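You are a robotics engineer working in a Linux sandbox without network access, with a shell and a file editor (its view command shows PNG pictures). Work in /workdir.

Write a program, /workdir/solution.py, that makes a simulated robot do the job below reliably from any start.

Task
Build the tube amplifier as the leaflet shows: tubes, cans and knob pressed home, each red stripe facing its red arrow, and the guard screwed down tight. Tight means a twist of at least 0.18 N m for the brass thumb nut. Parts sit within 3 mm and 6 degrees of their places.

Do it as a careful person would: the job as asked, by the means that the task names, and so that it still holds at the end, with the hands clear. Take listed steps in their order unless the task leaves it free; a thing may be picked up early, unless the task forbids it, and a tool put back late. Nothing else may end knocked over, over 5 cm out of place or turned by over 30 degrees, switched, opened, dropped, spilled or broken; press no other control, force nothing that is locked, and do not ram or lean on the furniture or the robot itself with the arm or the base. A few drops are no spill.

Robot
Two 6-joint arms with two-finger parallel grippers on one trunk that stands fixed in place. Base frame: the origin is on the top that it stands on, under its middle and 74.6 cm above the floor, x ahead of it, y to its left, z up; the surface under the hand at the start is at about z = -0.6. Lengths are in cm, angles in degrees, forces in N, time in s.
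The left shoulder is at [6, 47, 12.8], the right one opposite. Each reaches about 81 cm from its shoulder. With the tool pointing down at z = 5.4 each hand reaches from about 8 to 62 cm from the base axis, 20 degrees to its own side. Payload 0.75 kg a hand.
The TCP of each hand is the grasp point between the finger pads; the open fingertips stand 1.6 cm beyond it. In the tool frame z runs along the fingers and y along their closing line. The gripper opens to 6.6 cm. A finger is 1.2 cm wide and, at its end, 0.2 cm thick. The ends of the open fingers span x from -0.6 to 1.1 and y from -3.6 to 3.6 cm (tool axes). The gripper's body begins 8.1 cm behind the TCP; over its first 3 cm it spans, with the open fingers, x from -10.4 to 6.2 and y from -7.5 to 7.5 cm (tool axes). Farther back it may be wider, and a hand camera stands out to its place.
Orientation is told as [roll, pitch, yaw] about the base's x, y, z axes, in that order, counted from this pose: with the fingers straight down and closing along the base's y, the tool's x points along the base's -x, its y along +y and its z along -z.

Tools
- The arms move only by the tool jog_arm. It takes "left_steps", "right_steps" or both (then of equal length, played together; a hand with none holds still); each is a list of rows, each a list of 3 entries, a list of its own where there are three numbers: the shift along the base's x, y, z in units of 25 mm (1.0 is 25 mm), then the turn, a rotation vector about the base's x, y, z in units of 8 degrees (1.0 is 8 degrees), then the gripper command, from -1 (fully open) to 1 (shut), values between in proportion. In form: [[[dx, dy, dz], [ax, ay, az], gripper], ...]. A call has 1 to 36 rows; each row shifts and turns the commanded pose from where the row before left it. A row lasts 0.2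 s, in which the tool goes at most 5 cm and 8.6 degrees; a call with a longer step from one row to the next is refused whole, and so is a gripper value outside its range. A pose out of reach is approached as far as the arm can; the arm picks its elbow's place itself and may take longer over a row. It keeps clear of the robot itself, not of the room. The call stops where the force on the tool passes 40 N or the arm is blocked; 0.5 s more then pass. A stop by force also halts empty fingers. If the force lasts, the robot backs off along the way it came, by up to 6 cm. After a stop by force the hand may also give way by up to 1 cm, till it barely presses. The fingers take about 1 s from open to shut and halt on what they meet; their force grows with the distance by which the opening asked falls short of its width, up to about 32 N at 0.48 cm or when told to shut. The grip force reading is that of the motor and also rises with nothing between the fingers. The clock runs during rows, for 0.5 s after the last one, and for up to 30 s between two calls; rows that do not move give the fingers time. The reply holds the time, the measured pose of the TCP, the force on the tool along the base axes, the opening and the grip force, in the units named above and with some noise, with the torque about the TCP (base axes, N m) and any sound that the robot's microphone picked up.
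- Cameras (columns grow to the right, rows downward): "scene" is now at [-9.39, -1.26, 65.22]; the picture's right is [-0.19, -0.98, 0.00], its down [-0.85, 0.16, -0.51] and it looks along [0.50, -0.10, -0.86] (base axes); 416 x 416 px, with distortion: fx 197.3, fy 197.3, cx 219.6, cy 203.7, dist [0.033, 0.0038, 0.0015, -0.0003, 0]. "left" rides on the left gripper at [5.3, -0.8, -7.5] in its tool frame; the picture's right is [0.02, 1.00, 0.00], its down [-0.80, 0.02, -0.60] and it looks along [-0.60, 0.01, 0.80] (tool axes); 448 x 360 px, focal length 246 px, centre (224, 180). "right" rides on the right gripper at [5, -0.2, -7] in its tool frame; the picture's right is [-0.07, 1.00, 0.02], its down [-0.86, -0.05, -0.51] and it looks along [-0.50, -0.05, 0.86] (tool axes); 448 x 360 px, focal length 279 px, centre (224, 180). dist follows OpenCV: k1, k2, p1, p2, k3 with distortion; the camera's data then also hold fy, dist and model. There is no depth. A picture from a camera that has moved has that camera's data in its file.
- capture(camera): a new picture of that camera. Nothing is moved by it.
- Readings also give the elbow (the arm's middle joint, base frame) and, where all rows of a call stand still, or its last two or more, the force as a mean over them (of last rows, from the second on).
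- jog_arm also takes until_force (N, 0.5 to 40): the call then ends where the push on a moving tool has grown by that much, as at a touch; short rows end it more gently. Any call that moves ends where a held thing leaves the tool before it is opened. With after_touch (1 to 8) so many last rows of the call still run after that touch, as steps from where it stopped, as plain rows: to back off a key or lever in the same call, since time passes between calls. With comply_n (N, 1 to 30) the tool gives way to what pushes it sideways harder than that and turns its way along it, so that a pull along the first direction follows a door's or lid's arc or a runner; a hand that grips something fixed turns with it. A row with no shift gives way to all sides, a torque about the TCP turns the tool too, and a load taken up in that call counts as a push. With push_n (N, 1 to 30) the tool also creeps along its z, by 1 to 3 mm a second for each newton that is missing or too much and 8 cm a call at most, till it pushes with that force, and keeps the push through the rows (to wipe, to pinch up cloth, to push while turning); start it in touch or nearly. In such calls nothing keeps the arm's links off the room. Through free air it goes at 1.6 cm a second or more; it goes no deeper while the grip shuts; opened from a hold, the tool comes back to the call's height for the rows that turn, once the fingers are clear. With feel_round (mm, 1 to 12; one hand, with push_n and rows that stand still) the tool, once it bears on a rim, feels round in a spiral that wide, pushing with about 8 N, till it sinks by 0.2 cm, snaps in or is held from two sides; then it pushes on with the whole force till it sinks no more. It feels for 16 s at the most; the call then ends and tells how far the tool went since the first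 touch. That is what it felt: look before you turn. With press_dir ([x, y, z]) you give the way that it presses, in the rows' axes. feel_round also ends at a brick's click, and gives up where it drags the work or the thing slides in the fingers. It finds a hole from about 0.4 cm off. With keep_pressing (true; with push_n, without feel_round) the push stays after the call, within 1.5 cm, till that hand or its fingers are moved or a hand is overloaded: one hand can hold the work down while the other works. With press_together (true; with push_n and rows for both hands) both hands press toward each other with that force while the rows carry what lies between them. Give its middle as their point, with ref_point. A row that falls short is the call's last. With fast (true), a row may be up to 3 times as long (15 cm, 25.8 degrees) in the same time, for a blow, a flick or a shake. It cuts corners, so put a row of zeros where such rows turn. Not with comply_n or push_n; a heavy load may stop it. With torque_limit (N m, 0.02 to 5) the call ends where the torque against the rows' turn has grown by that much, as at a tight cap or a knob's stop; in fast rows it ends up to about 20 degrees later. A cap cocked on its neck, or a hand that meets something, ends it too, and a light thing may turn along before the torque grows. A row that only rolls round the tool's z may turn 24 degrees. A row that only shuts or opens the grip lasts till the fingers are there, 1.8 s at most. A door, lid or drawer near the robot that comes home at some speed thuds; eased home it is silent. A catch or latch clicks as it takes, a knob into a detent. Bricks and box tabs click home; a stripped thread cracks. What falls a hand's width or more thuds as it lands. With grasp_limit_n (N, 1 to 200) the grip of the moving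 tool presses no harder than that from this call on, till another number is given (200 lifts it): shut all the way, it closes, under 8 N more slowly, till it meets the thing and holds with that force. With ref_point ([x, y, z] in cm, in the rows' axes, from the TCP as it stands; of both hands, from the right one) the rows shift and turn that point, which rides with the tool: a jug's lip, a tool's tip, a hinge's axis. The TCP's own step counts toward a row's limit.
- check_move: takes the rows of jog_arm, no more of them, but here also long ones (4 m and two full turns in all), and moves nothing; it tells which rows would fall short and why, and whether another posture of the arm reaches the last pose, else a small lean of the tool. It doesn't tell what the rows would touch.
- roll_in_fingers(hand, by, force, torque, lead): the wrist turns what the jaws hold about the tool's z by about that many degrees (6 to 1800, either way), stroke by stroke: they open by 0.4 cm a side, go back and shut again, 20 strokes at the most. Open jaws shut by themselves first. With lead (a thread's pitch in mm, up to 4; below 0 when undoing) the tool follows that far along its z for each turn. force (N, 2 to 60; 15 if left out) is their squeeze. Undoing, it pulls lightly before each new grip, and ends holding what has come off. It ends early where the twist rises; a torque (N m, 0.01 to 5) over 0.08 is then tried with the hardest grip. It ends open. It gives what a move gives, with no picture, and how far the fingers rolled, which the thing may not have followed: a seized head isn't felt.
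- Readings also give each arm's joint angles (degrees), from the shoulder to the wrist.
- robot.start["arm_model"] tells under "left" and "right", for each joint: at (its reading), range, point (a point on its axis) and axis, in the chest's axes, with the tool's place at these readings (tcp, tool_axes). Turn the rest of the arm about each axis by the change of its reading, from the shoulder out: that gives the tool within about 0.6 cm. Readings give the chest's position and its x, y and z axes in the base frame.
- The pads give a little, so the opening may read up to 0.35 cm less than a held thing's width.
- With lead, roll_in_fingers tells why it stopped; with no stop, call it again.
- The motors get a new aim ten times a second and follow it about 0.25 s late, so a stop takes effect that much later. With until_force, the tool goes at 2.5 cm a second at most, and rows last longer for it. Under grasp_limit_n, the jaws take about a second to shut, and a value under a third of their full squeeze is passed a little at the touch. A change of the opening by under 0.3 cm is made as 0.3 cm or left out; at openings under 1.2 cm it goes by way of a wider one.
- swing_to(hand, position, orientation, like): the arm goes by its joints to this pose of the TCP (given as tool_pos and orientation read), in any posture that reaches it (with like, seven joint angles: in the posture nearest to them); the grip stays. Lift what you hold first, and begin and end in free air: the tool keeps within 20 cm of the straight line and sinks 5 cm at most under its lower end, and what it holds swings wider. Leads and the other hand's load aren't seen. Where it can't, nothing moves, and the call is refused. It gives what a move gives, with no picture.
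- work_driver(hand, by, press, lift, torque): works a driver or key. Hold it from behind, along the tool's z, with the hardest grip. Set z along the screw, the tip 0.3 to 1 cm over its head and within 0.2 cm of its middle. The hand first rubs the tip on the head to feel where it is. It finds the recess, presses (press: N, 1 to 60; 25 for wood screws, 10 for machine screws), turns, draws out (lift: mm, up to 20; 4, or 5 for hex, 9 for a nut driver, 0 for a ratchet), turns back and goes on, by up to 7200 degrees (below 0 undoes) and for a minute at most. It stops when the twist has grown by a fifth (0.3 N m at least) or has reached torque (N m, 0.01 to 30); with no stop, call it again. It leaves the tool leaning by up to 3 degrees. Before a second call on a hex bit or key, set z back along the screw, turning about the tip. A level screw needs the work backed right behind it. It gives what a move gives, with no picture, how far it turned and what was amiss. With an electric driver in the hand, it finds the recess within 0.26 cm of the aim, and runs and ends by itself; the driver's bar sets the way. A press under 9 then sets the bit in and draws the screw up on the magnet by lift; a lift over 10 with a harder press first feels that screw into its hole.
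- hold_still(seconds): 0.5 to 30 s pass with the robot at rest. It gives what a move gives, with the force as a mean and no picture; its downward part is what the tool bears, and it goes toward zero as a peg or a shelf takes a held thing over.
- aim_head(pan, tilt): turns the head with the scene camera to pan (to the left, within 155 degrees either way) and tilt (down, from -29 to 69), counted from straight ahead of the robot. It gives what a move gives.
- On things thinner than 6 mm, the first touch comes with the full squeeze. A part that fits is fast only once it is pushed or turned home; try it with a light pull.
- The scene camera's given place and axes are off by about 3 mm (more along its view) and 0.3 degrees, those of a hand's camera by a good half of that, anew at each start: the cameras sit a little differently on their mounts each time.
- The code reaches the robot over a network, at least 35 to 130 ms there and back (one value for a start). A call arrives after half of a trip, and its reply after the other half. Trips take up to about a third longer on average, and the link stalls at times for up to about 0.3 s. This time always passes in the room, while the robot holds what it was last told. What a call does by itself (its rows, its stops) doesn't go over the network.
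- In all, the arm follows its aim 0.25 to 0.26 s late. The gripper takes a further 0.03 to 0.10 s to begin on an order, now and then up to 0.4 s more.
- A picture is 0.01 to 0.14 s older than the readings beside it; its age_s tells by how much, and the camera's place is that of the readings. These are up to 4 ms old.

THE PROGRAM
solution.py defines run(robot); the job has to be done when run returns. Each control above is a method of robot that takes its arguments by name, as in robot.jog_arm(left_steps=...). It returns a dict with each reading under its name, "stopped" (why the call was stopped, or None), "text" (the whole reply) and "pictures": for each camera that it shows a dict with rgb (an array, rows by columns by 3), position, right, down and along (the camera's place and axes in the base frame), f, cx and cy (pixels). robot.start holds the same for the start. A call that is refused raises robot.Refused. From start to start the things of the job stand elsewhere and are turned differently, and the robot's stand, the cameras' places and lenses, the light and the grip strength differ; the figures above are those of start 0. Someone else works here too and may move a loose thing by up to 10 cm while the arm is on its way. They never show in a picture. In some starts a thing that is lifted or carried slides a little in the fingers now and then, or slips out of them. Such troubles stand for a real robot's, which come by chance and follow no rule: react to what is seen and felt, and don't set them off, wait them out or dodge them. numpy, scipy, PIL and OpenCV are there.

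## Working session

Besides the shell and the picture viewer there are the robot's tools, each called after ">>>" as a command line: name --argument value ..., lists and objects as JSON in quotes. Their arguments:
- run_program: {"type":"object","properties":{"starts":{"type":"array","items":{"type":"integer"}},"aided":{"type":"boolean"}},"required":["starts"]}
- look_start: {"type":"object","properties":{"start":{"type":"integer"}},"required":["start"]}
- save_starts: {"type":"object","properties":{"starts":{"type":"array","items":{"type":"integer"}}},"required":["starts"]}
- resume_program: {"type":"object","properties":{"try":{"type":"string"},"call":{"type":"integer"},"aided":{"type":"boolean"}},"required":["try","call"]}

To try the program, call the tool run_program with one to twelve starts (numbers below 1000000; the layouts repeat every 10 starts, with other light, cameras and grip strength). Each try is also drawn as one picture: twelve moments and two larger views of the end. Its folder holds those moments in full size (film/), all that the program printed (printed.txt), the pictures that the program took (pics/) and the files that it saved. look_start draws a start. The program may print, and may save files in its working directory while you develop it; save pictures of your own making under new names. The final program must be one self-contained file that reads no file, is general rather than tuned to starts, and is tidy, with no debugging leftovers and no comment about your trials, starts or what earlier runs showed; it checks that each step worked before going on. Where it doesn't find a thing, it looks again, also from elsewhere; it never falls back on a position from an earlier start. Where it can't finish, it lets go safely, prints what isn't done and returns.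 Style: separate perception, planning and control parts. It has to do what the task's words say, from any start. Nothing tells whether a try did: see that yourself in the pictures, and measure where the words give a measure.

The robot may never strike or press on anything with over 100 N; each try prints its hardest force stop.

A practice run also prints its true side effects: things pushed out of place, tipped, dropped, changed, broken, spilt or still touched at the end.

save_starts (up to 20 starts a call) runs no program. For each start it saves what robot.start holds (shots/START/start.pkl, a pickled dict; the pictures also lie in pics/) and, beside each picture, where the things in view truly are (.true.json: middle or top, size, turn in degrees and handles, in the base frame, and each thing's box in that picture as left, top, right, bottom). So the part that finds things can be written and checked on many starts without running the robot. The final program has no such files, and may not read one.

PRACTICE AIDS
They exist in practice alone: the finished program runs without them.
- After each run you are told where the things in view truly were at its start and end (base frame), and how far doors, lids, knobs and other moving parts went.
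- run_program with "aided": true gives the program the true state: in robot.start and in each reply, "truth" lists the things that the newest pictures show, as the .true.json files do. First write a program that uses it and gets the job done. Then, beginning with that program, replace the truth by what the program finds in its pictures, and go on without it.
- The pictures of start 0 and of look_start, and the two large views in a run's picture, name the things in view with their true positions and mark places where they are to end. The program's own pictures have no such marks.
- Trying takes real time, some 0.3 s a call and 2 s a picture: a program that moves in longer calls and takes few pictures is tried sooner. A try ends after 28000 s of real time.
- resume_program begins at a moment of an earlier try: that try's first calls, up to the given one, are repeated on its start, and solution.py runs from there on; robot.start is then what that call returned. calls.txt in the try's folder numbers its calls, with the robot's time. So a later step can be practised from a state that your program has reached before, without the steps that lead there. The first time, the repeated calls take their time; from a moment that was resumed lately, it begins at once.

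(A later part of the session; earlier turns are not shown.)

```bash
cd /workdir && cat src/32_finding.py
```

```text
# ======================================================================================
# Perception: finding the chassis, the board and the loose parts
# ======================================================================================

def patch_scores(view, shape, scale, poses):
    """For each pose, the correlation of the shape's colour patches with the picture."""
    expected = shape.PATCHES[:, 3:].ravel()
    scores = []
    for first in range(0, len(poses), 2000):
        pixels = view.pixels(apply(poses[first:first + 2000], scale * shape.PATCHES[:, :3]))
        seen = sample(view.image, pixels)[..., :3].reshape(len(pixels), -1)
        scores.append(unit(seen - seen.mean(1, keepdims=True)) @ unit(expected - expected.mean()))
    return np.concatenate(scores)


def rough_poses(view, shape, scale, middle, reach, turn_step):
    """The likeliest level poses of a big shape within reach of a point, the best one first."""
    x, y, yaw = grid(*(np.arange(-r, r, 1.5) for r in reach), np.arange(0, 360, turn_step))
    poses = shift_by(middle) @ shift(x, y) @ turn("z", yaw)
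    scores = patch_scores(view, shape, scale, poses)
    dx, dy, dyaw = grid(np.linspace(-1.5, 1.5, 7), np.linspace(-1.5, 1.5, 7), np.linspace(-1, 1, 7) * turn_step)
    found = []
    for _ in range(6):
        best = np.argmax(scores)
        near = poses[best] @ shift(dx, dy) @ turn("z", dyaw)
        fine = patch_scores(view, shape, scale, near)
        found.append((fine.max(), near[np.argmax(fine)]))
        scores[(np.hypot(x - x[best], y - y[best]) < 4) & (np.abs(wrap(yaw - yaw[best])) < 2.5 * turn_step)] = -1
    return [pose for _, pose in sorted(found, key=lambda entry: -entry[0])]


def fit_level(shape, scale, guess, views, screens=(), middle=np.zeros(3)):
    """Fits a big, level shape that may be some cm off from the guess, and turned a little about a middle."""
    dx, dy, yaw = grid(np.arange(-3, 3.1, 0.5), np.arange(-3, 3.1, 0.5), np.arange(-8, 8.1, 1.0))
    poses = guess @ shift_by(scale * middle) @ shift(dx, dy) @ turn("z", yaw) @ shift_by(-scale * middle)
    scores = sum(edge_scores(view, visible_edges(shape, scale, guess, view, screens), poses, 2.5)
                 for view in views if view.sees(apply(guess, scale * shape.PATCHES[:24, :3])).any())
    return fit_shape(shape, scale, poses[np.argmax(scores)], views, [2, 2, 0.3, 0.01, 0.01, 3], (12, 9, 6, 4, 3), screens)


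def free_spots(world, middle, reach, ignored=(), spacing=0.4):
    """A grid of the points on the ground round a middle that nothing known takes up."""
    x, y = grid(*(np.arange(-r, r, spacing) for r in reach))
    spots = np.column_stack([x + middle[0], y + middle[1], np.zeros(len(x))])
    spots[:, 2] = world.ground(spots)
    taken = (world.placed(CHASSIS.solids(), world.chassis) + world.placed([BOARD.leaflet()], world.board)
             + [solid.grown(-0.5) for solid in STAND] + world.shapes(*ignored))
    return spots[clearance(np.column_stack([spots + Z, np.full(len(x), 0.7)])[:, None], taken, 0.1) > 0]


def nearest_views(views, points, screens, count):
    """The views that show the points best."""
    merits = [view.sees(points, screens).mean() ** 2 / norm(view.eye - points[0]) for view in views]
    return [views[k] for k in np.argsort(merits)[::-1][:count] if merits[k] > 0.5 * max(merits)]


def colour_pattern(kind, scale, attitude):
    """What a part shows from above: finishes, their points and weights. Beside the part, its main
    finish counts against it."""
    skin = [band for band in kind.skin(apply(inverse(attitude), 100 * Z)) if band[2] > 0.45]
    total = sum(weight for _, _, weight in skin)
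    pattern = [(finish, scale * points, weight / total) for finish, points, weight in skin]
    finish, points, _ = max(pattern, key=lambda entry: entry[2])
    x, y = grid(*[np.arange(-14, 14, 0.2)] * 2)
    level = points.mean(0) + np.column_stack([x, y]) @ attitude[:2, :3]
    beside = level[np.abs(kind.solids()[0].scaled(scale).distance(level) - 0.6) < 0.1]
    return pattern + [(finish, beside[::len(beside) // 13 | 1], -1.0)]


def colour_scores(world, pattern, poses, views):
    """For each pose, how well the pictures show the pattern."""
    middles = apply(poses, pattern[-1][1].mean(0))
    total, weight = np.zeros(len(poses)), np.full(len(poses), 0.25)
    for view in views:
        seen = view.sees(middles)
        seen[seen] = view.sees(middles[seen], world.screens()[:2])
        nearness = (30 / norm(middles[seen] - view.eye)) ** 2 * unit(view.eye - middles[seen])[:, 2] ** 2
        weight[seen] += nearness
        for finish, points, share in pattern if seen.any() else ():
            shown = sample(view.presence(finish), view.pixels(apply(poses[seen], points)))
            total[seen] += nearness * share * shown.mean(1)
    return total / weight


def likely_poses(world, kind, attitudes, views, spots, count):
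    """The poses on the spots at which the pictures' colours agree best with a part. The spots are
    first sifted by those points of its pattern that hardly move as it turns."""
    attitudes = sized(attitudes, world.scale)
    pattern = colour_pattern(kind, world.scale, attitudes[0])
    core = []
    for finish, points, share in pattern:
        points = apply(attitudes[0], points)
        core.append((finish, apply(turn("z", np.arange(0, 360, 60)), points[np.argmin(norm(points[:, :2]))]), share))
    promise = colour_scores(world, core, shift_by(spots), views)
    poses = (shift_by(spots[np.argsort(-promise)[:150 * count]])[:, None] @ attitudes).reshape(-1, 4, 4)
    scores = colour_scores(world, pattern, poses, views)
    middles = apply(poses, world.scale * origin(kind.solids()[0].pose))
    for _ in range(count):
        best = np.argmax(scores)
        if scores[best] <= 0:
            return
        yield poses[best]
        alike = np.abs(dot(poses[:, :3, 1], poses[best, :3, 1])) > 0.8
        scores *= np.where(norm(middles - middles[best]) < 2.0, np.where(alike, 0, 0.6), 1)


def search_pose(kind, scale, guess, views, spread, pivot, screens=()):
    """Fits a part that may be off from the guess by the spread, along and about the pivot's axes."""
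    scatter = np.random.default_rng(0).normal(0, 1, (400, 6)) * spread
    scatter[0] = 0
    pose = guess
    for share, blur in ((1.0, 3.0), (0.7, 1.5), (0.4, 1.5), (0.2, 0.8)):
        poses = pose @ pivot @ twist(share * scatter) @ inverse(pivot)
        scores = sum(edge_scores(view, choose(visible_edges(kind, scale, pose, view, screens), slice(None, None, 2)),
                                 poses, blur) for view in views)
        pose = poses[np.argmax(scores)]
    return fit_shape(kind, scale, guess, views, spread, (4, 3, 2), screens, pose, pivot)


def pin_stripes(view, kind, scale, pose, screens):
    """Short lines along a part's pins, as far as they show in the view."""
    eye = apply(inverse(pose), view.eye)
    across = unit(np.cross(Z, eye))
    lines = join([line_edge(scale * (offset * across + kind.bottom * Z), scale * (offset * across - 0.1 * Z),
                            across, ANY_COLOUR, 3) for offset in np.linspace(-1, 1, 11) * kind.pins.radius])
    return choose(lines, view.sees(apply(pose, lines.points), [*screens, kind.solids()[0].scaled(scale).moved(pose)]))


def copper_glow(view, kind, scale, pose, screens):
    """Whether a tube's glass is warmer where its wires should be than farther up, and whether that shows."""
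    points = apply(pose @ shift(z=scale * (kind.wires + np.array([0, 2.0]))), 0.25 * np.r_[np.eye(3), -np.eye(3)])
    warmth = (sample(view.image, view.pixels(points)) @ [1, -0.5, -0.5, 0]).mean(1)
    return np.array([np.tanh((warmth[0] - warmth[1]) / 6), 1]) * view.sees(points.reshape(-1, 3), screens).all()


def sheen(view, kind, scale, pose, screens):
    """Whether a polished part shows bands of light along it, and how much of it shows."""
    around = turn("z", heading(apply(inverse(pose), view.eye)) + np.arange(-45, 46, 15))[:, :3, 0]
    points = apply(pose @ shift(z=scale * kind.length * np.linspace(0.1, 0.9, 7)), scale * kind.radius * around)
    seen = view.sees(points[:, 3], screens)
    bands = np.tanh(np.ptp(sample(view.image, view.pixels(points)) @ BRIGHT, axis=1) / 25) ** 2
    return np.array([bands @ seen, seen.sum()])


def likeness(kind, scale, pose, views, screens=()):
    """How well the pictures bear out a part at this pose, from 0 to about 1: the product of what
    its outline, colours, pins, wires and polish say. Each of these is kept as a sum and a count."""
    clues = outline, colours, pins, wires, polish = np.array([[0, 15], [0, 1e-6], [2, 6], [0.1, 0.1], [1, 1]])
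    for view in views:
        poses = shift_by(np.column_stack(grid(*[np.linspace(-0.14, 0.14, 5)] * 2)) @ view.pose[:3, :2].T) @ pose
        edges = visible_edges(kind, scale, pose, view, screens)
        scores = edge_scores(view, edges, poses, 0.8)
        best = poses[np.argmax(scores)]
        outline += scores.max(), len(edges.points)
        for finish, points, weight in kind.skin(apply(inverse(best), view.eye) / scale):
            points = apply(best, scale * points)
            seen = weight * view.sees(points, screens)
            colours += np.mean(seen * finish.chance(sample(view.image, view.pixels(points)))), seen.mean()
        if kind.pins:
            stripes = pin_stripes(view, kind, scale, best, screens)
            pins += max(edge_scores(view, stripes, best[None], 0.3)[0], 0), len(stripes.points)
        if kind.wires:
            wires += copper_glow(view, kind, scale, best, screens)
        if kind is PILLAR and abs(pose[2, 2]) < 0.3:
            polish += sheen(view, kind, scale, best, screens)
    likeness.clues = clues  #dev
    outline, colours, pins, wires, polish = np.maximum(clues[:, 0] / clues[:, 1], 0)
    return outline * colours * min(0.5 + 1.5 * pins, 1) * (0.5 + 0.5 * wires) * polish / kind.plainness


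def stripe_bearing(scale, pose, views, screens):
    """How far round from a large tube's x axis its red stripe lies, and how squarely it was seen:
    0 if not at all, 1 if it faced a camera."""
    bearings = np.arange(-180, 180, 1.0)
    found = []
    for view in views:
        poses = fit_shape(LARGE_TUBE, scale, pose, [view], [0.1, 0.1, 0.03, 0.3, 0.3, 0.01], (3, 2),
                          screens).pose @ turn("z", bearings)
        points = apply(poses, scale * STRIPE)
        squareness = dot(unit(view.eye - points[:, 0]), poses[:, :3, 0])
        seen = view.sees(points.reshape(-1, 3), screens).reshape(points.shape[:2]) & (squareness[:, None] > 0.03)
        rgb = sample(view.image, view.pixels(points))[..., :3]
        redness = (seen * (rgb[..., 0] - rgb[..., 1:].max(-1)) / (rgb[..., 0] + 25)).sum(1) / (seen.sum(1) + 0.5)
        peak = np.argmax(redness)
        if redness[peak] > 0.22:
            apart = wrap(bearings - bearings[peak])
            weights = np.maximum(redness - redness[peak] / 2, 0) * (np.abs(apart) < 25)
            whole = seen[np.abs(apart) < 14].any(1).all()
            found.append((bearings[peak] + np.average(apart, weights=weights),
                          squareness[peak] / squareness.max() * (1.0 if whole else 0.2)))
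        log("    stripe", round(redness[peak], 2), np.round(found[-1:], 1))  #dev
    if not found:
        return 0.0, 0.0
    angles, merits = np.transpose(found)
    return heading(merits ** 4 @ turn("z", angles)[:, :3, 0]), merits.max()


Sight = namedtuple("Sight", "likeness kind pose")
Hold = namedtuple("Hold", "likeness pose sights")


def landmarks(kind, scale, pose):
    """The middle of a part and points all round it."""
    body = kind.solids()[0].scaled(scale).moved(pose)
    return apply(body.pose, body.half * np.array([0 * X, X, -X, Y, -Y, Z, -Z]))


def either_end(kind, scale, pose):
    """A part's pose, and the one in which it takes up the same room the other way round."""
    body = kind.solids()[0].scaled(scale).pose
    return pose @ body @ turn("x", [0, 180]) @ inverse(body)


def recognise(kind, scale, guess, views, screens, reversal=1.0):
    """The best sight of a resting part near the guess. `reversal` weighs that it lies the other way round.
    Of a standing pillar little but the top shows, so it is taken to be upright."""
    lying = abs(guess[2, 2]) < 0.6
    if kind is GUARD:
        spread = [1, 0.5, 0.4, 1, 2, 3]
    elif kind is PILLAR and not lying:
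        spread = [0.5, 0.5, 0.2, 0.7, 0.7, 0.01]
    else:
        spread = [0.35, 0.35, 0.6 if lying else 0.25, 8, 8, 0.01]
    sights = []
    for start in either_end(kind, scale, guess)[:2 if lying else 1]:
        pose = search_pose(kind, scale, start, views, spread, kind.solids()[0].scaled(scale).pose, screens).pose
        sights.append(Sight(likeness(kind, scale, pose, views, screens), kind, pose))
    return sights[-1] if reversal * sights[-1].likeness > sights[0].likeness else sights[0]


def squared_up(kind, pose, tool):
    """The pose that a part takes when flat fingers shut on it."""
    pads = tool @ shift(FINGER_MIDDLE, 0, 0.7)
    local = inverse(pads) @ pose
    spine = 0 if kind is GUARD else 2
    along = local[:3, spine]
    touched = origin(local) - along * (origin(local) @ along)
    turned = twist([0, 0, 0, *np.degrees(np.cross(along, unit(along * [1, 0, 1])))])
    return pads @ shift_by(touched * [1, 0, 1]) @ turned @ shift_by(-touched) @ local


def held_sight(kind, scale, guess, tool, view, screens, spread):
    """The sight of a held part that may be off from the guess by the spread, along and about the pads' axes."""
    pads = tool @ shift(FINGER_MIDDLE, 0, 1.0)
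    pose = search_pose(kind, scale, guess, [view], spread, inverse(guess) @ pads, screens).pose
    return Sight(likeness(kind, scale, pose, [view], screens), kind, pose)


def shows(sight):
    """Whether a held part, much of which the fingers hide, is borne out by a sight of it."""
    return sight.likeness > sight.kind.doubt / 2 + 0.06


def sight_hold(kind, scale, start, tool, views, screens, spread):
    """How a part that is near the start pose sits between the pads. The last view is the hand's own. One
    before it is the other hand's, which knows less well where the pads are but shows a slide better."""
    sights = [held_sight(kind, scale, start, tool, view, screens, np.hypot(spread, np.repeat([0.25, 0.75], 3)))
              for view in views[:-1]]
    if sights and shows(sights[0]):
        start, spread = squared_up(kind, sights[0].pose, tool), [0.25, 0.06, 0.2, 0.6, 1.2, 0.6]
    sights.append(held_sight(kind, scale, start, tool, views[-1], screens, spread))
    return Hold(np.mean([sight.likeness for sight in sights]), sights[-1].pose if shows(sights[-1]) else start, sights)


def between_pads(kind, scale, guess, tool, views, screens):
    """The likeliest hold of a part that may have slid between the pads."""
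    pads = tool @ shift(FINGER_MIDDLE, 0, 1.0)
    steady = sight_hold(kind, scale, guess, tool, views, screens, [0.15, 0.06, 0.15, 0.6, 2, 0.6])
    ways, leans = grid([-1, 0, 1] if kind.slender else [0], [-13, 0, 13])
    slid = max((sight_hold(kind, scale, start, tool, views, screens, [0.35, 0.08, 0.35, 0.8, 6, 0.8])
                for start in pads @ turn("y", leans) @ inverse(pads) @ guess @ shift(z=ways)),
               key=lambda hold: hold.likeness)
    between_pads.scores = [s.likeness for s in steady.sights + slid.sights]  #dev
    from_side = any(abs(unit(view.eye - origin(pads)) @ pads[:3, 1]) > 0.5 for view in views)
    return slid if slid.likeness > 1.3 * steady.likeness + (0.1 if from_side else 0.25) else steady


def sights_of(world, kind, views, spots, count, ignored=()):
    """Poses at which a part of this kind may rest on the spots, the likeliest one first."""
    screens = world.screens(*ignored)
    guesses = [(chance, guess) for chance, attitudes in kind.attitudes()
               for guess in likely_poses(world, kind, attitudes, views, spots, round(count * chance ** 2))]
    if kind.pins:
        guesses += [(1.0, shift_by(hole)) for hole in world.rack_holes() if norm(spots - hole).min() < 1]
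    sights = []
    for chance, guess in guesses:
        chosen = nearest_views(views, landmarks(kind, world.scale, guess), screens, 3)
        if chosen:
            sight = recognise(kind, world.scale, guess, chosen, screens)
            sights.append(sight._replace(likeness=chance * sight.likeness))
    return sorted(sights, key=lambda sight: -sight.likeness)


def distinct_parts(world, sights, wanted):
    """Of the sights, the likeliest ones that take up no common room, as many of each kind as wanted.
    Small tubes come last, since their outline also fits within a large one."""
    parts = []
    sights = [sight for sight in sights if sight.likeness > sight.kind.doubt]
    for sight in sorted(sights, key=lambda sight: (sight.kind is SMALL_TUBE, -sight.likeness)):
        points = landmarks(sight.kind, world.scale, sight.pose)
        core = (points + points[0]) / 2
        free = all(world.shape_of(part)[0].distance(core).min() > 0 for part in parts)
        if free and sum(part.kind is sight.kind for part in parts) < wanted.count(sight.kind):
            parts.append(Part(sight.kind, sight.pose))
            parts[-1].l = sight.likeness  #dev
    return parts


def parts_on(world, wanted, views, spots, count):
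    """The wanted parts, as far as they rest on the spots. For a kind that is not seen plainly, many more
    places are tried."""
    sights = []
    for places in (count, 5 * count):
        plain = [part.kind for part in distinct_parts(world, [s for s in sights if s.likeness > 1.8 * s.kind.doubt], wanted)]
        for kind in dict.fromkeys(wanted):
            if plain.count(kind) < wanted.count(kind):
                sights += sights_of(world, kind, views, spots, places)
    return distinct_parts(world, sights, wanted)
```

```bash
cd /workdir && cat src/24_kit.py src/25_seats.py src/26_world.py
```

```text
# ======================================================================================
# Models: the kit at its nominal size
# ======================================================================================

def patch(xs, ys, z, rgb):
    """Rows of x, y, z and the colour expected there."""
    return np.array([[x, y, z, *rgb] for x in xs for y in ys], float)


def outline(half_x, half_y, centre, colour, spacing):
    """The edges of a level rectangle."""
    return join([line_edge(centre + out * a - along * (b - 0.3), centre + out * a + along * (b - 0.3), out, colour,
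                           max(int(2 * b / spacing), 6))
                 for out, along, a, b in ((X, Y, half_x, half_y), (-X, Y, half_x, half_y),
                                          (Y, X, half_y, half_x), (-Y, X, half_y, half_x))])


FELT_RGB = (85, 100, 70)
GLASS = Finish([0.18, 0.18, 0.18, -0.7], 16, (90, 95, 87), (190, 194, 187))
PORCELAIN = Finish([0.45, 0.45, 0.45, -1.0], 14, (135, 133, 130), (255, 255, 255))
STEEL = Finish(BRIGHT, 13, (100, 100, 100), (255, 255, 255))
CHROME = Finish(ANY_COLOUR, 40, (30, 30, 30), (255, 255, 255))
GETTER = Finish(ANY_COLOUR, 200, (0, 0, 0), (255, 255, 255))
BAKELITE = Finish([-0.3, -0.3, -0.3, -0.6], 11, (8, 8, 8), (78, 75, 71))
GREY_PAINT = Finish([0, 0, 0, -1.4], 7, (45, 45, 44), (115, 114, 114))
BLUE_PAINT = Finish([-0.45, -0.3, 0.7, 0], 22, (30, 45, 85), (56, 88, 165), (130, 150, 205))
RED_PAINT = Finish([0.7, -0.6, -0.2, 0], 22, (75, 22, 20), (180, 35, 30), (220, 95, 85))
BRASS = Finish([0.55, 0.2, -0.7, 0], 16, (50, 38, 12), (120, 85, 25), (190, 140, 50))
GLOSSY_BRASS = Finish([0.6, 0.4, -0.15, 0], 24, (135, 105, 35), (195, 165, 60), (190, 190, 110), (195, 195, 185),
                      (255, 255, 250))


class Chassis:
    """The origin is the middle of the top plate; x runs from V1 to V4, y from knob to transformer."""

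    HEIGHT = 5.03
    ROW = -0.5
    SOCKET_TOP, SOCKET_SEAT = 0.93, 0.85
    ROD_X, ROD_TOP, ROD_RADIUS = 10.8, 12.0, 0.3
    LARGE_X, SMALL_X = 2.8, 7.2
    CAN_X, CAN_Y = 8.5, 5.2
    KNOB_Y, KNOB_SEAT, SHAFT_TOP = -6.0, 0.3, 1.4
    GREY_SPOTS = patch(np.linspace(-3, 3, 7), [4.5, 5.2, 6.0], 6.3, ())
    PATCHES = np.concatenate([
        patch(np.linspace(-10.5, 10.5, 8), [-7.5, -4.5], 0, (215, 205, 170)),
        patch([-10.6, -6.0, 6.0, 10.6], [2.2, 7.6], 0, (215, 205, 170)),
        patch([-2.7, -0.9, 0.9, 2.7], [3.5, 5.2, 6.9], 5.5, (70, 70, 70)),
        patch([-CAN_X, CAN_X], [CAN_Y], 0.7, (70, 70, 70)),
        patch([-12.5, 12.5], np.linspace(-7.5, 7.5, 5), 0, (85, 60, 45)),
        patch(np.linspace(-10, 10, 6), [-12, 12], -2.5, FELT_RGB)])

    def edges(self, eye):
        edges = []
        for side in (-1, 1):
            edges.append(line_edge([side * 11.47, -8, -0.1], [side * 11.47, 8, -0.1], side * X, -BRIGHT, 24))
            rim = line_edge([-11, side * 8.49, -0.12], [11, side * 8.49, -0.12], side * Y, -BRIGHT, 32)
            edges.append(choose(rim, facing(rim, eye) < -0.02))
            for x, outer, inner in ((self.LARGE_X, 1.69, 0.99), (self.SMALL_X, 1.19, 0.69)):
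                edges.append(circle_edge([side * x, self.ROW, self.SOCKET_TOP], outer, [0, 0, -1, 0], 20))
                edges.append(hole_edges([side * x, self.ROW, 0.86], inner, 0.09, BRIGHT, 20, eye))
            for height, sense in ((0.9, -1), (0.0, 1)):
                ring = circle_edge([side * self.CAN_X, self.CAN_Y, height], 1.33, BRIGHT, 28)
                edges.append(choose(ring, sense * facing(ring, eye) > 0))
            x, green = side * self.LARGE_X, [0, 1, 0, 0]
            edges += [line_edge([x + lean * 0.06, -2.36, 0], [x + lean * 0.28, -2.96, 0], [lean, 0.4, 0], green, 3)
                      for lean in (-1, 1)]
            edges.append(line_edge([x - 0.2, -3.1, 0], [x + 0.2, -3.1, 0], -Y, green, 3))
        return join(edges)

    def body(self):
        return box([-12.9, -8.7, -self.HEIGHT], [12.9, 8.7, 0])

    def transformer(self):
        return [box([-3.7, 2.7, 0], [3.7, 7.7, 5.9]), box([-4.1, 4.0, 0], [4.1, 6.4, 6.4])]

    def rods(self):
        return [post(side * self.ROD_X, self.ROW, self.ROD_RADIUS, 0, self.ROD_TOP) for side in (-1, 1)]

    def screens(self):
        return self.transformer() + self.rods()

    def solids(self):
        sockets = [post(side * x, y, radius, 0, self.SOCKET_TOP) for side in (-1, 1) for x, y, radius in (
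            (self.LARGE_X, self.ROW, 1.7), (self.SMALL_X, self.ROW, 1.2), (self.CAN_X, self.CAN_Y, 1.35))]
        shaft = post(0, self.KNOB_Y, 0.3, 0, self.SHAFT_TOP)
        return [self.body(), shaft] + sockets + self.transformer() + self.rods()


class Board:
    """The origin is the middle of the felt; x runs from the rack to the guard's sleepers."""

    THICKNESS = 1.0
    RACK = np.array([-28.0, -6.5, 1.5])
    # x and y from the rack's middle, radius
    HOLES = ((-7, 4.5, 1.0), (0, 4.5, 1.0), (7, 4.5, 0.75), (-7, -4.5, 0.7), (0, -4.5, 0.7), (7, -4.5, 0.75))
    PATCHES = np.concatenate([
        patch(RACK[0] + np.linspace(-9.5, 9.5, 6), RACK[1] + np.array([-6.5, -2, 2, 6.5]), RACK[2], (225, 195, 130)),
        patch(RACK[0] + np.linspace(-9.5, 9.5, 6), [4, 12], 0, FELT_RGB),
        patch([-15.5], [-14, -10, -6, -2], 0, FELT_RGB),
        patch([20, 26, 32, 39], [-5, 5, 14.5], 0, FELT_RGB),
        patch([-10, -4, 2, 8], [-14.5], 0, FELT_RGB)])

    def edges(self, eye):
        rack = outline(10.52, 7.52, self.RACK, -BRIGHT, 0.7)
        holes = [circle_edge(self.RACK + [x, y, 0], radius, BRIGHT, 16) for x, y, radius in self.HOLES]
        return join([choose(rack, facing(rack, eye) < 0), outline(40.6, 16.1, np.zeros(3), BRIGHT, 1.5), *holes])

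    def screens(self):
        return [box(self.RACK - [10.2, 7.2, 1.5], self.RACK + [10.2, 7.2, -0.3])]

    def levels(self):
        """Table, felt, rack and sleepers: what things may lie on."""
        return [box([-150, -150, -20], [150, 150, -self.THICKNESS]), box([-41, -16.5, -1], [41, 16.5, 0]),
                box(self.RACK - [10.5, 7.5, 1.5], self.RACK + [10.5, 7.5, 0]),
                *(box([x - 0.5, -14.1, 0], [x + 0.5, -8.1, 1.4]) for x in (21.0, 31.0))]

    def leaflet(self):
        return box([-80, 0, -2], [80, 30, 31]).moved(shift(y=19) @ turn("x", -20))

    def solids(self):
        return self.levels() + [post(x, 9, 0.3, 0, 2) for x in (22.0, 29.5)] + [self.leaflet()]


class Spindle:
    """A part that is round about its z axis, with the origin in the face on which it is seated.

    `profile` lists height, radius, and the finish of the surface from the entry before up to
    there (None for a mirror). `plainness` is how well a clear picture of it scores, and `doubt` the
    share of that which other things reach too. `rests` weighs lying, standing and standing on its
    head. `wires` is the height at which copper shows through glass.
    """

    def __init__(self, name, profile, plainness, rests, pins=None, wires=None, bore=None, keyed=False):
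        self.name, self.profile, self.keyed = name, profile, keyed
        self.plainness, self.doubt, self.rests = plainness, 0.13 if wires else 0.3, rests
        self.pins, self.wires, self.bore = pins, wires, bore
        self.length = max(z for z, _, _ in profile)
        self.radius = max(r for _, r, _ in profile)
        self.bottom = -pins.length if pins else 0.0
        self.squat = self.length < 2 * self.radius
        self.slender = not self.squat

    def bands(self):
        return [(z0, r0, z1, r1, finish) for (z0, r0, _), (z1, r1, finish) in zip(self.profile, self.profile[1:])]

    def radius_at(self, height):
        return max(r0 for z0, r0, z1, _, _ in self.bands() if z0 <= height <= z1)

    def symmetries(self):
        rolls = turn("z", np.arange(0, 360, 15))
        reversible = self.bore and self.bore.depth == self.length
        return np.concatenate([rolls, shift(z=self.length) @ turn("x", 180) @ rolls]) if reversible else rolls

    def leads(self):
        """The points that first meet the seat."""
        return np.array([self.bottom * Z])

    def balls(self):
        return np.array([[0, 0, z, 1.15 * self.radius] for z in np.linspace(
            self.bottom + 0.6 * self.radius, self.length - 0.6 * self.radius, int(self.length / self.radius))])

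    def edges(self, eye):
        edges, faces = [], []
        bearing, distance = heading(eye), max(norm(eye[:2]), 1e-6)
        around = turn("z", bearing + np.arange(7.5, 360, 15))[:, :3, 0]
        for z0, r0, z1, r1, finish in self.bands():
            radial, axial = unit([z1 - z0, r0 - r1])
            faces.append((radial * around + axial * Z, finish))
            cosine = (radial * r0 + axial * (z0 - eye[2])) / max(radial * distance, 1e-6)
            if finish and abs(cosine) < 1 and z1 - z0 > 0.25:
                for out in turn("z", bearing + np.degrees(np.arccos(cosine)) * np.array([-1, 1]))[:, :3, 0]:
                    count = int(np.ceil((z1 - z0) * distance / norm(eye) / 0.3))
                    edges.append(line_edge(r0 * out + z0 * Z, r1 * out + z1 * Z, out, -finish.contrast, count))
        for (z, r, _), (below, lower), (above, upper) in zip(self.profile[1:], faces, faces[1:]):
            points = r * around + z * Z
            first, second = (dot(unit(eye - points), normals) > 0.1 for normals in (below, above))
            rims = [(first & ~second, below + above, lower and lower.contrast),
                    (second & ~first, below + above, upper and upper.contrast)]
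            if lower is not upper:
                change = (upper.contrast if upper else 0) - (lower.contrast if lower else 0)
                rims.append((first & second, np.cross(np.cross(Z, around), below + above), change))
            edges += [choose(Edges(points, np.cross(Z, around), outward, np.tile(-colour, (len(points), 1))), shown)
                      for shown, outward, colour in rims if colour is not None]
        return join(edges)

    def skin(self, eye):
        """For each band that shows, its finish, points that face the eye, and how much it counts."""
        around = turn("z", heading(eye) + np.arange(0, 360, 30))[:, :3, 0]
        patches = []
        for z0, r0, z1, r1, finish in self.bands():
            width = np.hypot(z1 - z0, r1 - r0)
            shares = (np.arange(np.ceil(width / 0.9))[:, None, None] + 0.5) / np.ceil(width / 0.9)
            points = (r0 + shares * (r1 - r0)) * around + (z0 + shares * (z1 - z0)) * Z
            shown = dot(unit(eye - points), (z1 - z0) * around + (r0 - r1) * Z) > 0.4 * width
            if finish not in (None, GETTER) and shown.any():
                patches.append((finish, points[shown], np.sqrt(shown.mean() * width * (r0 + r1))))
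        return patches

    def screens(self):
        return [post(0, 0, min(r0, r1) - 0.22, z0 + 0.2, z1 - 0.2) for z0, r0, z1, r1, _ in self.bands() if z1 - z0 > 1]

    def solids(self):
        pins = [post(0, 0, self.pins.radius, self.bottom, 0)] if self.pins else []
        return [post(0, 0, self.radius, 0, self.length)] + pins

    def attitudes(self):
        """For each way of resting on level ground, its weight and its poses about the origin."""
        lying = turn("z", np.arange(0, 360, 15)) @ shift(-self.length / 2, 0, self.radius) @ turn("y", 90)
        ways = lying, shift(z=[-self.bottom]), shift(z=self.length) @ turn("y", [180])
        return [(chance, poses) for chance, poses in zip(self.rests, ways) if chance]


class Guard:
    """The bar over the tubes. The origin is the middle of its lower face; x runs along it."""

    name, plainness, doubt = "guard", 0.7, 0.4
    pins = wires = keyed = squat = slender = None
    HALF_LENGTH, HALF_WIDTH, THICKNESS = 12.2, 2.0, 0.5
    HOLES = [(side * x, radius) for side in (-1, 1)
             for x, radius in ((Chassis.LARGE_X, 0.78), (Chassis.SMALL_X, 0.78), (Chassis.ROD_X, 0.37))]

    def symmetries(self):
        turns = turn("z", [0, 180])
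        return np.concatenate([turns, shift(z=self.THICKNESS) @ turn("x", 180) @ turns])

    def leads(self):
        return np.outer([-1, 1], Chassis.ROD_X * X)

    def balls(self):
        return patch(np.linspace(-11.4, 11.4, 16), [-1.2, 1.2], self.THICKNESS / 2, [1.0])

    def edges(self, eye):
        top, bottom = (outline(self.HALF_LENGTH, self.HALF_WIDTH, z * Z, ANY_COLOUR, 0.5) for z in (self.THICKNESS, 0))
        holes = [circle_edge([x, 0, self.THICKNESS], radius, ANY_COLOUR, 12) for x, radius in self.HOLES]
        return join([choose(top, facing(top, eye) < 0.05), choose(bottom, facing(bottom, eye) >= 0.05), *holes])

    def skin(self, eye):
        xs = [x for x, _ in self.HOLES]
        return [(GREY_PAINT, patch(xs, [-1.4, 1.4], self.THICKNESS, ()), 1.0),
                (BAKELITE, patch([x for x, radius in self.HOLES if radius > 0.5], [0], self.THICKNESS, ()), 0.8)]

    def screens(self):
        return []

    def solids(self):
        return [box([-self.HALF_LENGTH, -self.HALF_WIDTH, 0], [self.HALF_LENGTH, self.HALF_WIDTH, self.THICKNESS])]

    def attitudes(self):
        return [(1.0, shift(z=1.0) @ turn("z", np.arange(0, 360, 5)) @ shift(Chassis.LARGE_X))]


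Pins = namedtuple("Pins", "length radius")
Bore = namedtuple("Bore", "depth radius")
STRIPE = np.array([[1.64, 0, z] for z in (0.5, 0.8, 1.1, 1.4, 1.7)])     # along the rib on a large tube's base

CHASSIS, BOARD, GUARD = Chassis(), Board(), Guard()
CAN = Spindle("can", [(0, 0, None), (0, 1.25, BLUE_PAINT), (4.8, 1.25, BLUE_PAINT), (4.9, 1.1, BLUE_PAINT),
                      (4.9, 0, STEEL)], 0.55, (1, 0.9, 0.6), pins=Pins(0.8, 0.65))
LARGE_TUBE = Spindle("large tube", [(0, 0, None), (0, 1.55, None), (2.0, 1.55, BAKELITE), (2.0, 1.47, GLASS),
                                    (6.9, 1.47, GLASS), (7.5, 1.08, GLASS), (7.8, 0.55, GETTER), (7.9, 0, GETTER)],
                     0.3, (1, 0.8, 0), pins=Pins(0.8, 0.9), wires=2.6, keyed=True)
SMALL_TUBE = Spindle("small tube", [(0, 0, None), (0, 1.07, None), (0.3, 1.05, PORCELAIN), (4.4, 1.03, GLASS),
                                    (4.95, 0.78, GLASS), (5.33, 0.4, GETTER), (5.5, 0, GETTER)],
                     0.42, (1, 0.7, 0), pins=Pins(0.8, 0.62), wires=0.85)
KNOB = Spindle("knob", [(0, 0, None), (0, 1.5, BAKELITE), (1.65, 1.5, BAKELITE), (1.8, 1.38, None), (1.8, 1.05, None),
                        (1.8, 0, STEEL)], 0.65, (0.6, 1, 0.6), bore=Bore(1.2, 0.35))
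PILLAR = Spindle("pillar", [(0, 0, None), (0, 0.4, BAKELITE), (0, 0.72, STEEL), (10.4, 0.72, CHROME), (10.4, 0.4, STEEL),
                            (10.4, 0, BAKELITE)], 0.6, (0.7, 1, 0), bore=Bore(10.4, 0.38))
NUT = Spindle("thumb nut", [(0, 0, None), (0, 0.35, BAKELITE), (0, 1.3, GLOSSY_BRASS), (1.6, 1.3, BRASS),
                            (1.6, 0, GLOSSY_BRASS)], 0.6, (0.7, 1, 0.8), bore=Bore(1.2, 0.35))
# pose: where the part ends, in the chassis's frame; entry: how far above that it first meets the
# chassis; play: how far it is then sure to go in without force; fastening: "press", "rest" or "screw"
Seat = namedtuple("Seat", "name kind pose entry play fastening")


def seat_pair(names, kind, x, y, z, *fit):
    return [Seat(f"{kind.name} {name}", kind, shift(side * x, y, z) @ turn("z", -90), *fit)
            for name, side in zip(names, (-1, 1))]


def leaflet_seats(c=CHASSIS):
    """The seats in the leaflet's order. A large tube's x axis, its stripe, points at the arrow."""
    ends, guard_top = ("by V1", "by V4"), PILLAR.length + GUARD.THICKNESS
    return [*seat_pair(("C1", "C2"), CAN, c.CAN_X, c.CAN_Y, c.SOCKET_SEAT, CAN.pins.length, 0.4, "press"),
            *seat_pair(("V2", "V3"), LARGE_TUBE, c.LARGE_X, c.ROW, c.SOCKET_SEAT, LARGE_TUBE.pins.length, 0.45, "press"),
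            *seat_pair(("V1", "V4"), SMALL_TUBE, c.SMALL_X, c.ROW, c.SOCKET_SEAT, SMALL_TUBE.pins.length, 0.45, "press"),
            Seat("knob", KNOB, shift(0, c.KNOB_Y, c.KNOB_SEAT), c.SHAFT_TOP - c.KNOB_SEAT, 0.7, "press"),
            *seat_pair(ends, PILLAR, c.ROD_X, c.ROW, 0, c.ROD_TOP, 1.3, "rest"),
            Seat("guard", GUARD, shift(0, c.ROW, PILLAR.length), c.ROD_TOP - PILLAR.length, 1.4, "rest"),
            *seat_pair(ends, NUT, c.ROD_X, c.ROW, guard_top, c.ROD_TOP - guard_top, 0.4, "screw")]


SEATS = leaflet_seats()


class FittedChassis(Chassis):
    """The chassis with parts in these seats. They hide much of it, but the guard adds edges of its own."""

    def __init__(self, seats):
        self.seats = seats

    def edges(self, eye):
        edges = [super().edges(eye)]
        for place in (origin(seat.pose) for seat in self.seats if seat.kind is GUARD):
            guard = GUARD.edges(eye - place)
            edges.append(guard._replace(points=guard.points + place))
        return join(edges)

    def screens(self):
        return super().screens() + [solid.moved(seat.pose).grown(-0.2) for seat in self.seats for solid in seat.kind.solids()]
# ======================================================================================
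# Models: what is known of the work
# ======================================================================================

# how far a part's foot is beside and above its place, and by how much the part leans
Misfit = namedtuple("Misfit", "aside above lean")


@dataclass(eq=False)
class Part:
    kind: object
    pose: np.ndarray
    seat: Seat = None           # where it has been put in
    snapped: bool = False       # it has been heard to snap in there
    home: bool = False          # it has been made sure to be home there
    oriented: bool = False      # its x axis is known to point at its stripe

    @property
    def yields(self):
        """Whether a finger may brush it without harm."""
        return not self.seat and (self.kind.squat or self.kind is GUARD or abs(self.pose[2, 2]) < 0.6)


@dataclass
class World:
    scale: float
    chassis: np.ndarray
    board: np.ndarray
    parts: list = field(default_factory=list)

    def placed(self, solids, pose):
        return [solid.scaled(self.scale).moved(pose) for solid in solids]

    def shape_of(self, part):
        return self.placed(part.kind.solids(), part.pose)

    def balls_of(self, part):
        return self.scale * part.kind.balls()

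    def seat_pose(self, seat):
        return self.chassis @ sized(seat.pose, self.scale)

    def move_chassis(self, pose):
        for part in self.parts:
            if part.seat:
                part.pose = pose @ inverse(self.chassis) @ part.pose
        self.chassis = pose

    def misfit(self, part, seat):
        """How a part sits in a seat, however it is turned there."""
        poses = inverse(self.seat_pose(seat)) @ part.pose @ sized(part.kind.symmetries(), self.scale)
        feet = self.scale * part.kind.leads() * [1, 1, 0]
        offsets, leans = apply(poses, feet) - feet, angle_between(axis_of(poses), Z)
        best = np.argmin(norm(offsets).max(1) + leans / 30)
        return Misfit(norm(offsets[best, :, :2]).max(), offsets[best, :, 2].max(), leans[best])

    def has_entered(self, part, seat):
        aside, above, lean = self.misfit(part, seat)
        return aside < 0.85 and above < min(seat.entry - 0.2, 1.0) and lean < 20

    def is_on_chassis(self, part):
        return self.placed([CHASSIS.body()], self.chassis)[0].distance(origin(part.pose) - 3.5 * Z) < 0

    def occupant(self, seat):
        return next((part for part in self.parts if part.seat is seat), None)

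    def loose(self, kind):
        return [part for part in self.parts if part.kind is kind and not part.seat]

    def shapes(self, *ignored):
        return [solid for part in self.parts if part not in ignored for solid in self.shape_of(part)]

    def fixtures(self):
        return self.placed(BOARD.solids(), self.board) + self.placed(CHASSIS.solids(), self.chassis)

    def obstacles(self, *ignored):
        return STAND + self.fixtures() + self.shapes(*ignored)

    def screens(self, *ignored):
        """What may hide a part from a camera."""
        return (self.placed([CHASSIS.body(), *CHASSIS.screens()], self.chassis)
                + self.placed(BOARD.screens(), self.board) + self.shapes(*ignored))

    def clutter(self, points, ways):
        """How ill things at these points stand out when seen from along the ways: 0 against the
        felt, more against the table, and 1 against anything else."""
        behind = points - ways * (points[..., 2:] - origin(self.board)[2]) / np.maximum(ways[..., 2:], 0.01)
        felt = self.placed(BOARD.levels(), self.board)[1].distance(behind) < 0.1
        busy = (np.abs(behind[:, 0] - 31) > 25) | (np.abs(behind[:, 1]) > 45)
        for solid in self.screens():
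            busy |= solid.grown(1.5).hides(behind, points - 4 * ways)
        return np.where(busy, 1.0, np.where(felt, 0.0, 0.25))

    def rack_holes(self):
        return apply(self.board, self.scale * (BOARD.RACK + np.array(BOARD.HOLES) * [1, 1, 0]))

    def ground(self, points):
        """The height of the table, board, rack or chassis under each point."""
        heights = np.full(points.shape[:-1], -np.inf)
        for level in self.placed(BOARD.levels()[:3], self.board) + self.placed([CHASSIS.body()], self.chassis):
            inside = (np.abs((points - origin(level.pose)) @ level.pose[:3, :2]) < level.half[:2]).all(-1)
            heights = np.where(inside, origin(level.pose)[2] + level.half[2], heights)
        return heights
```

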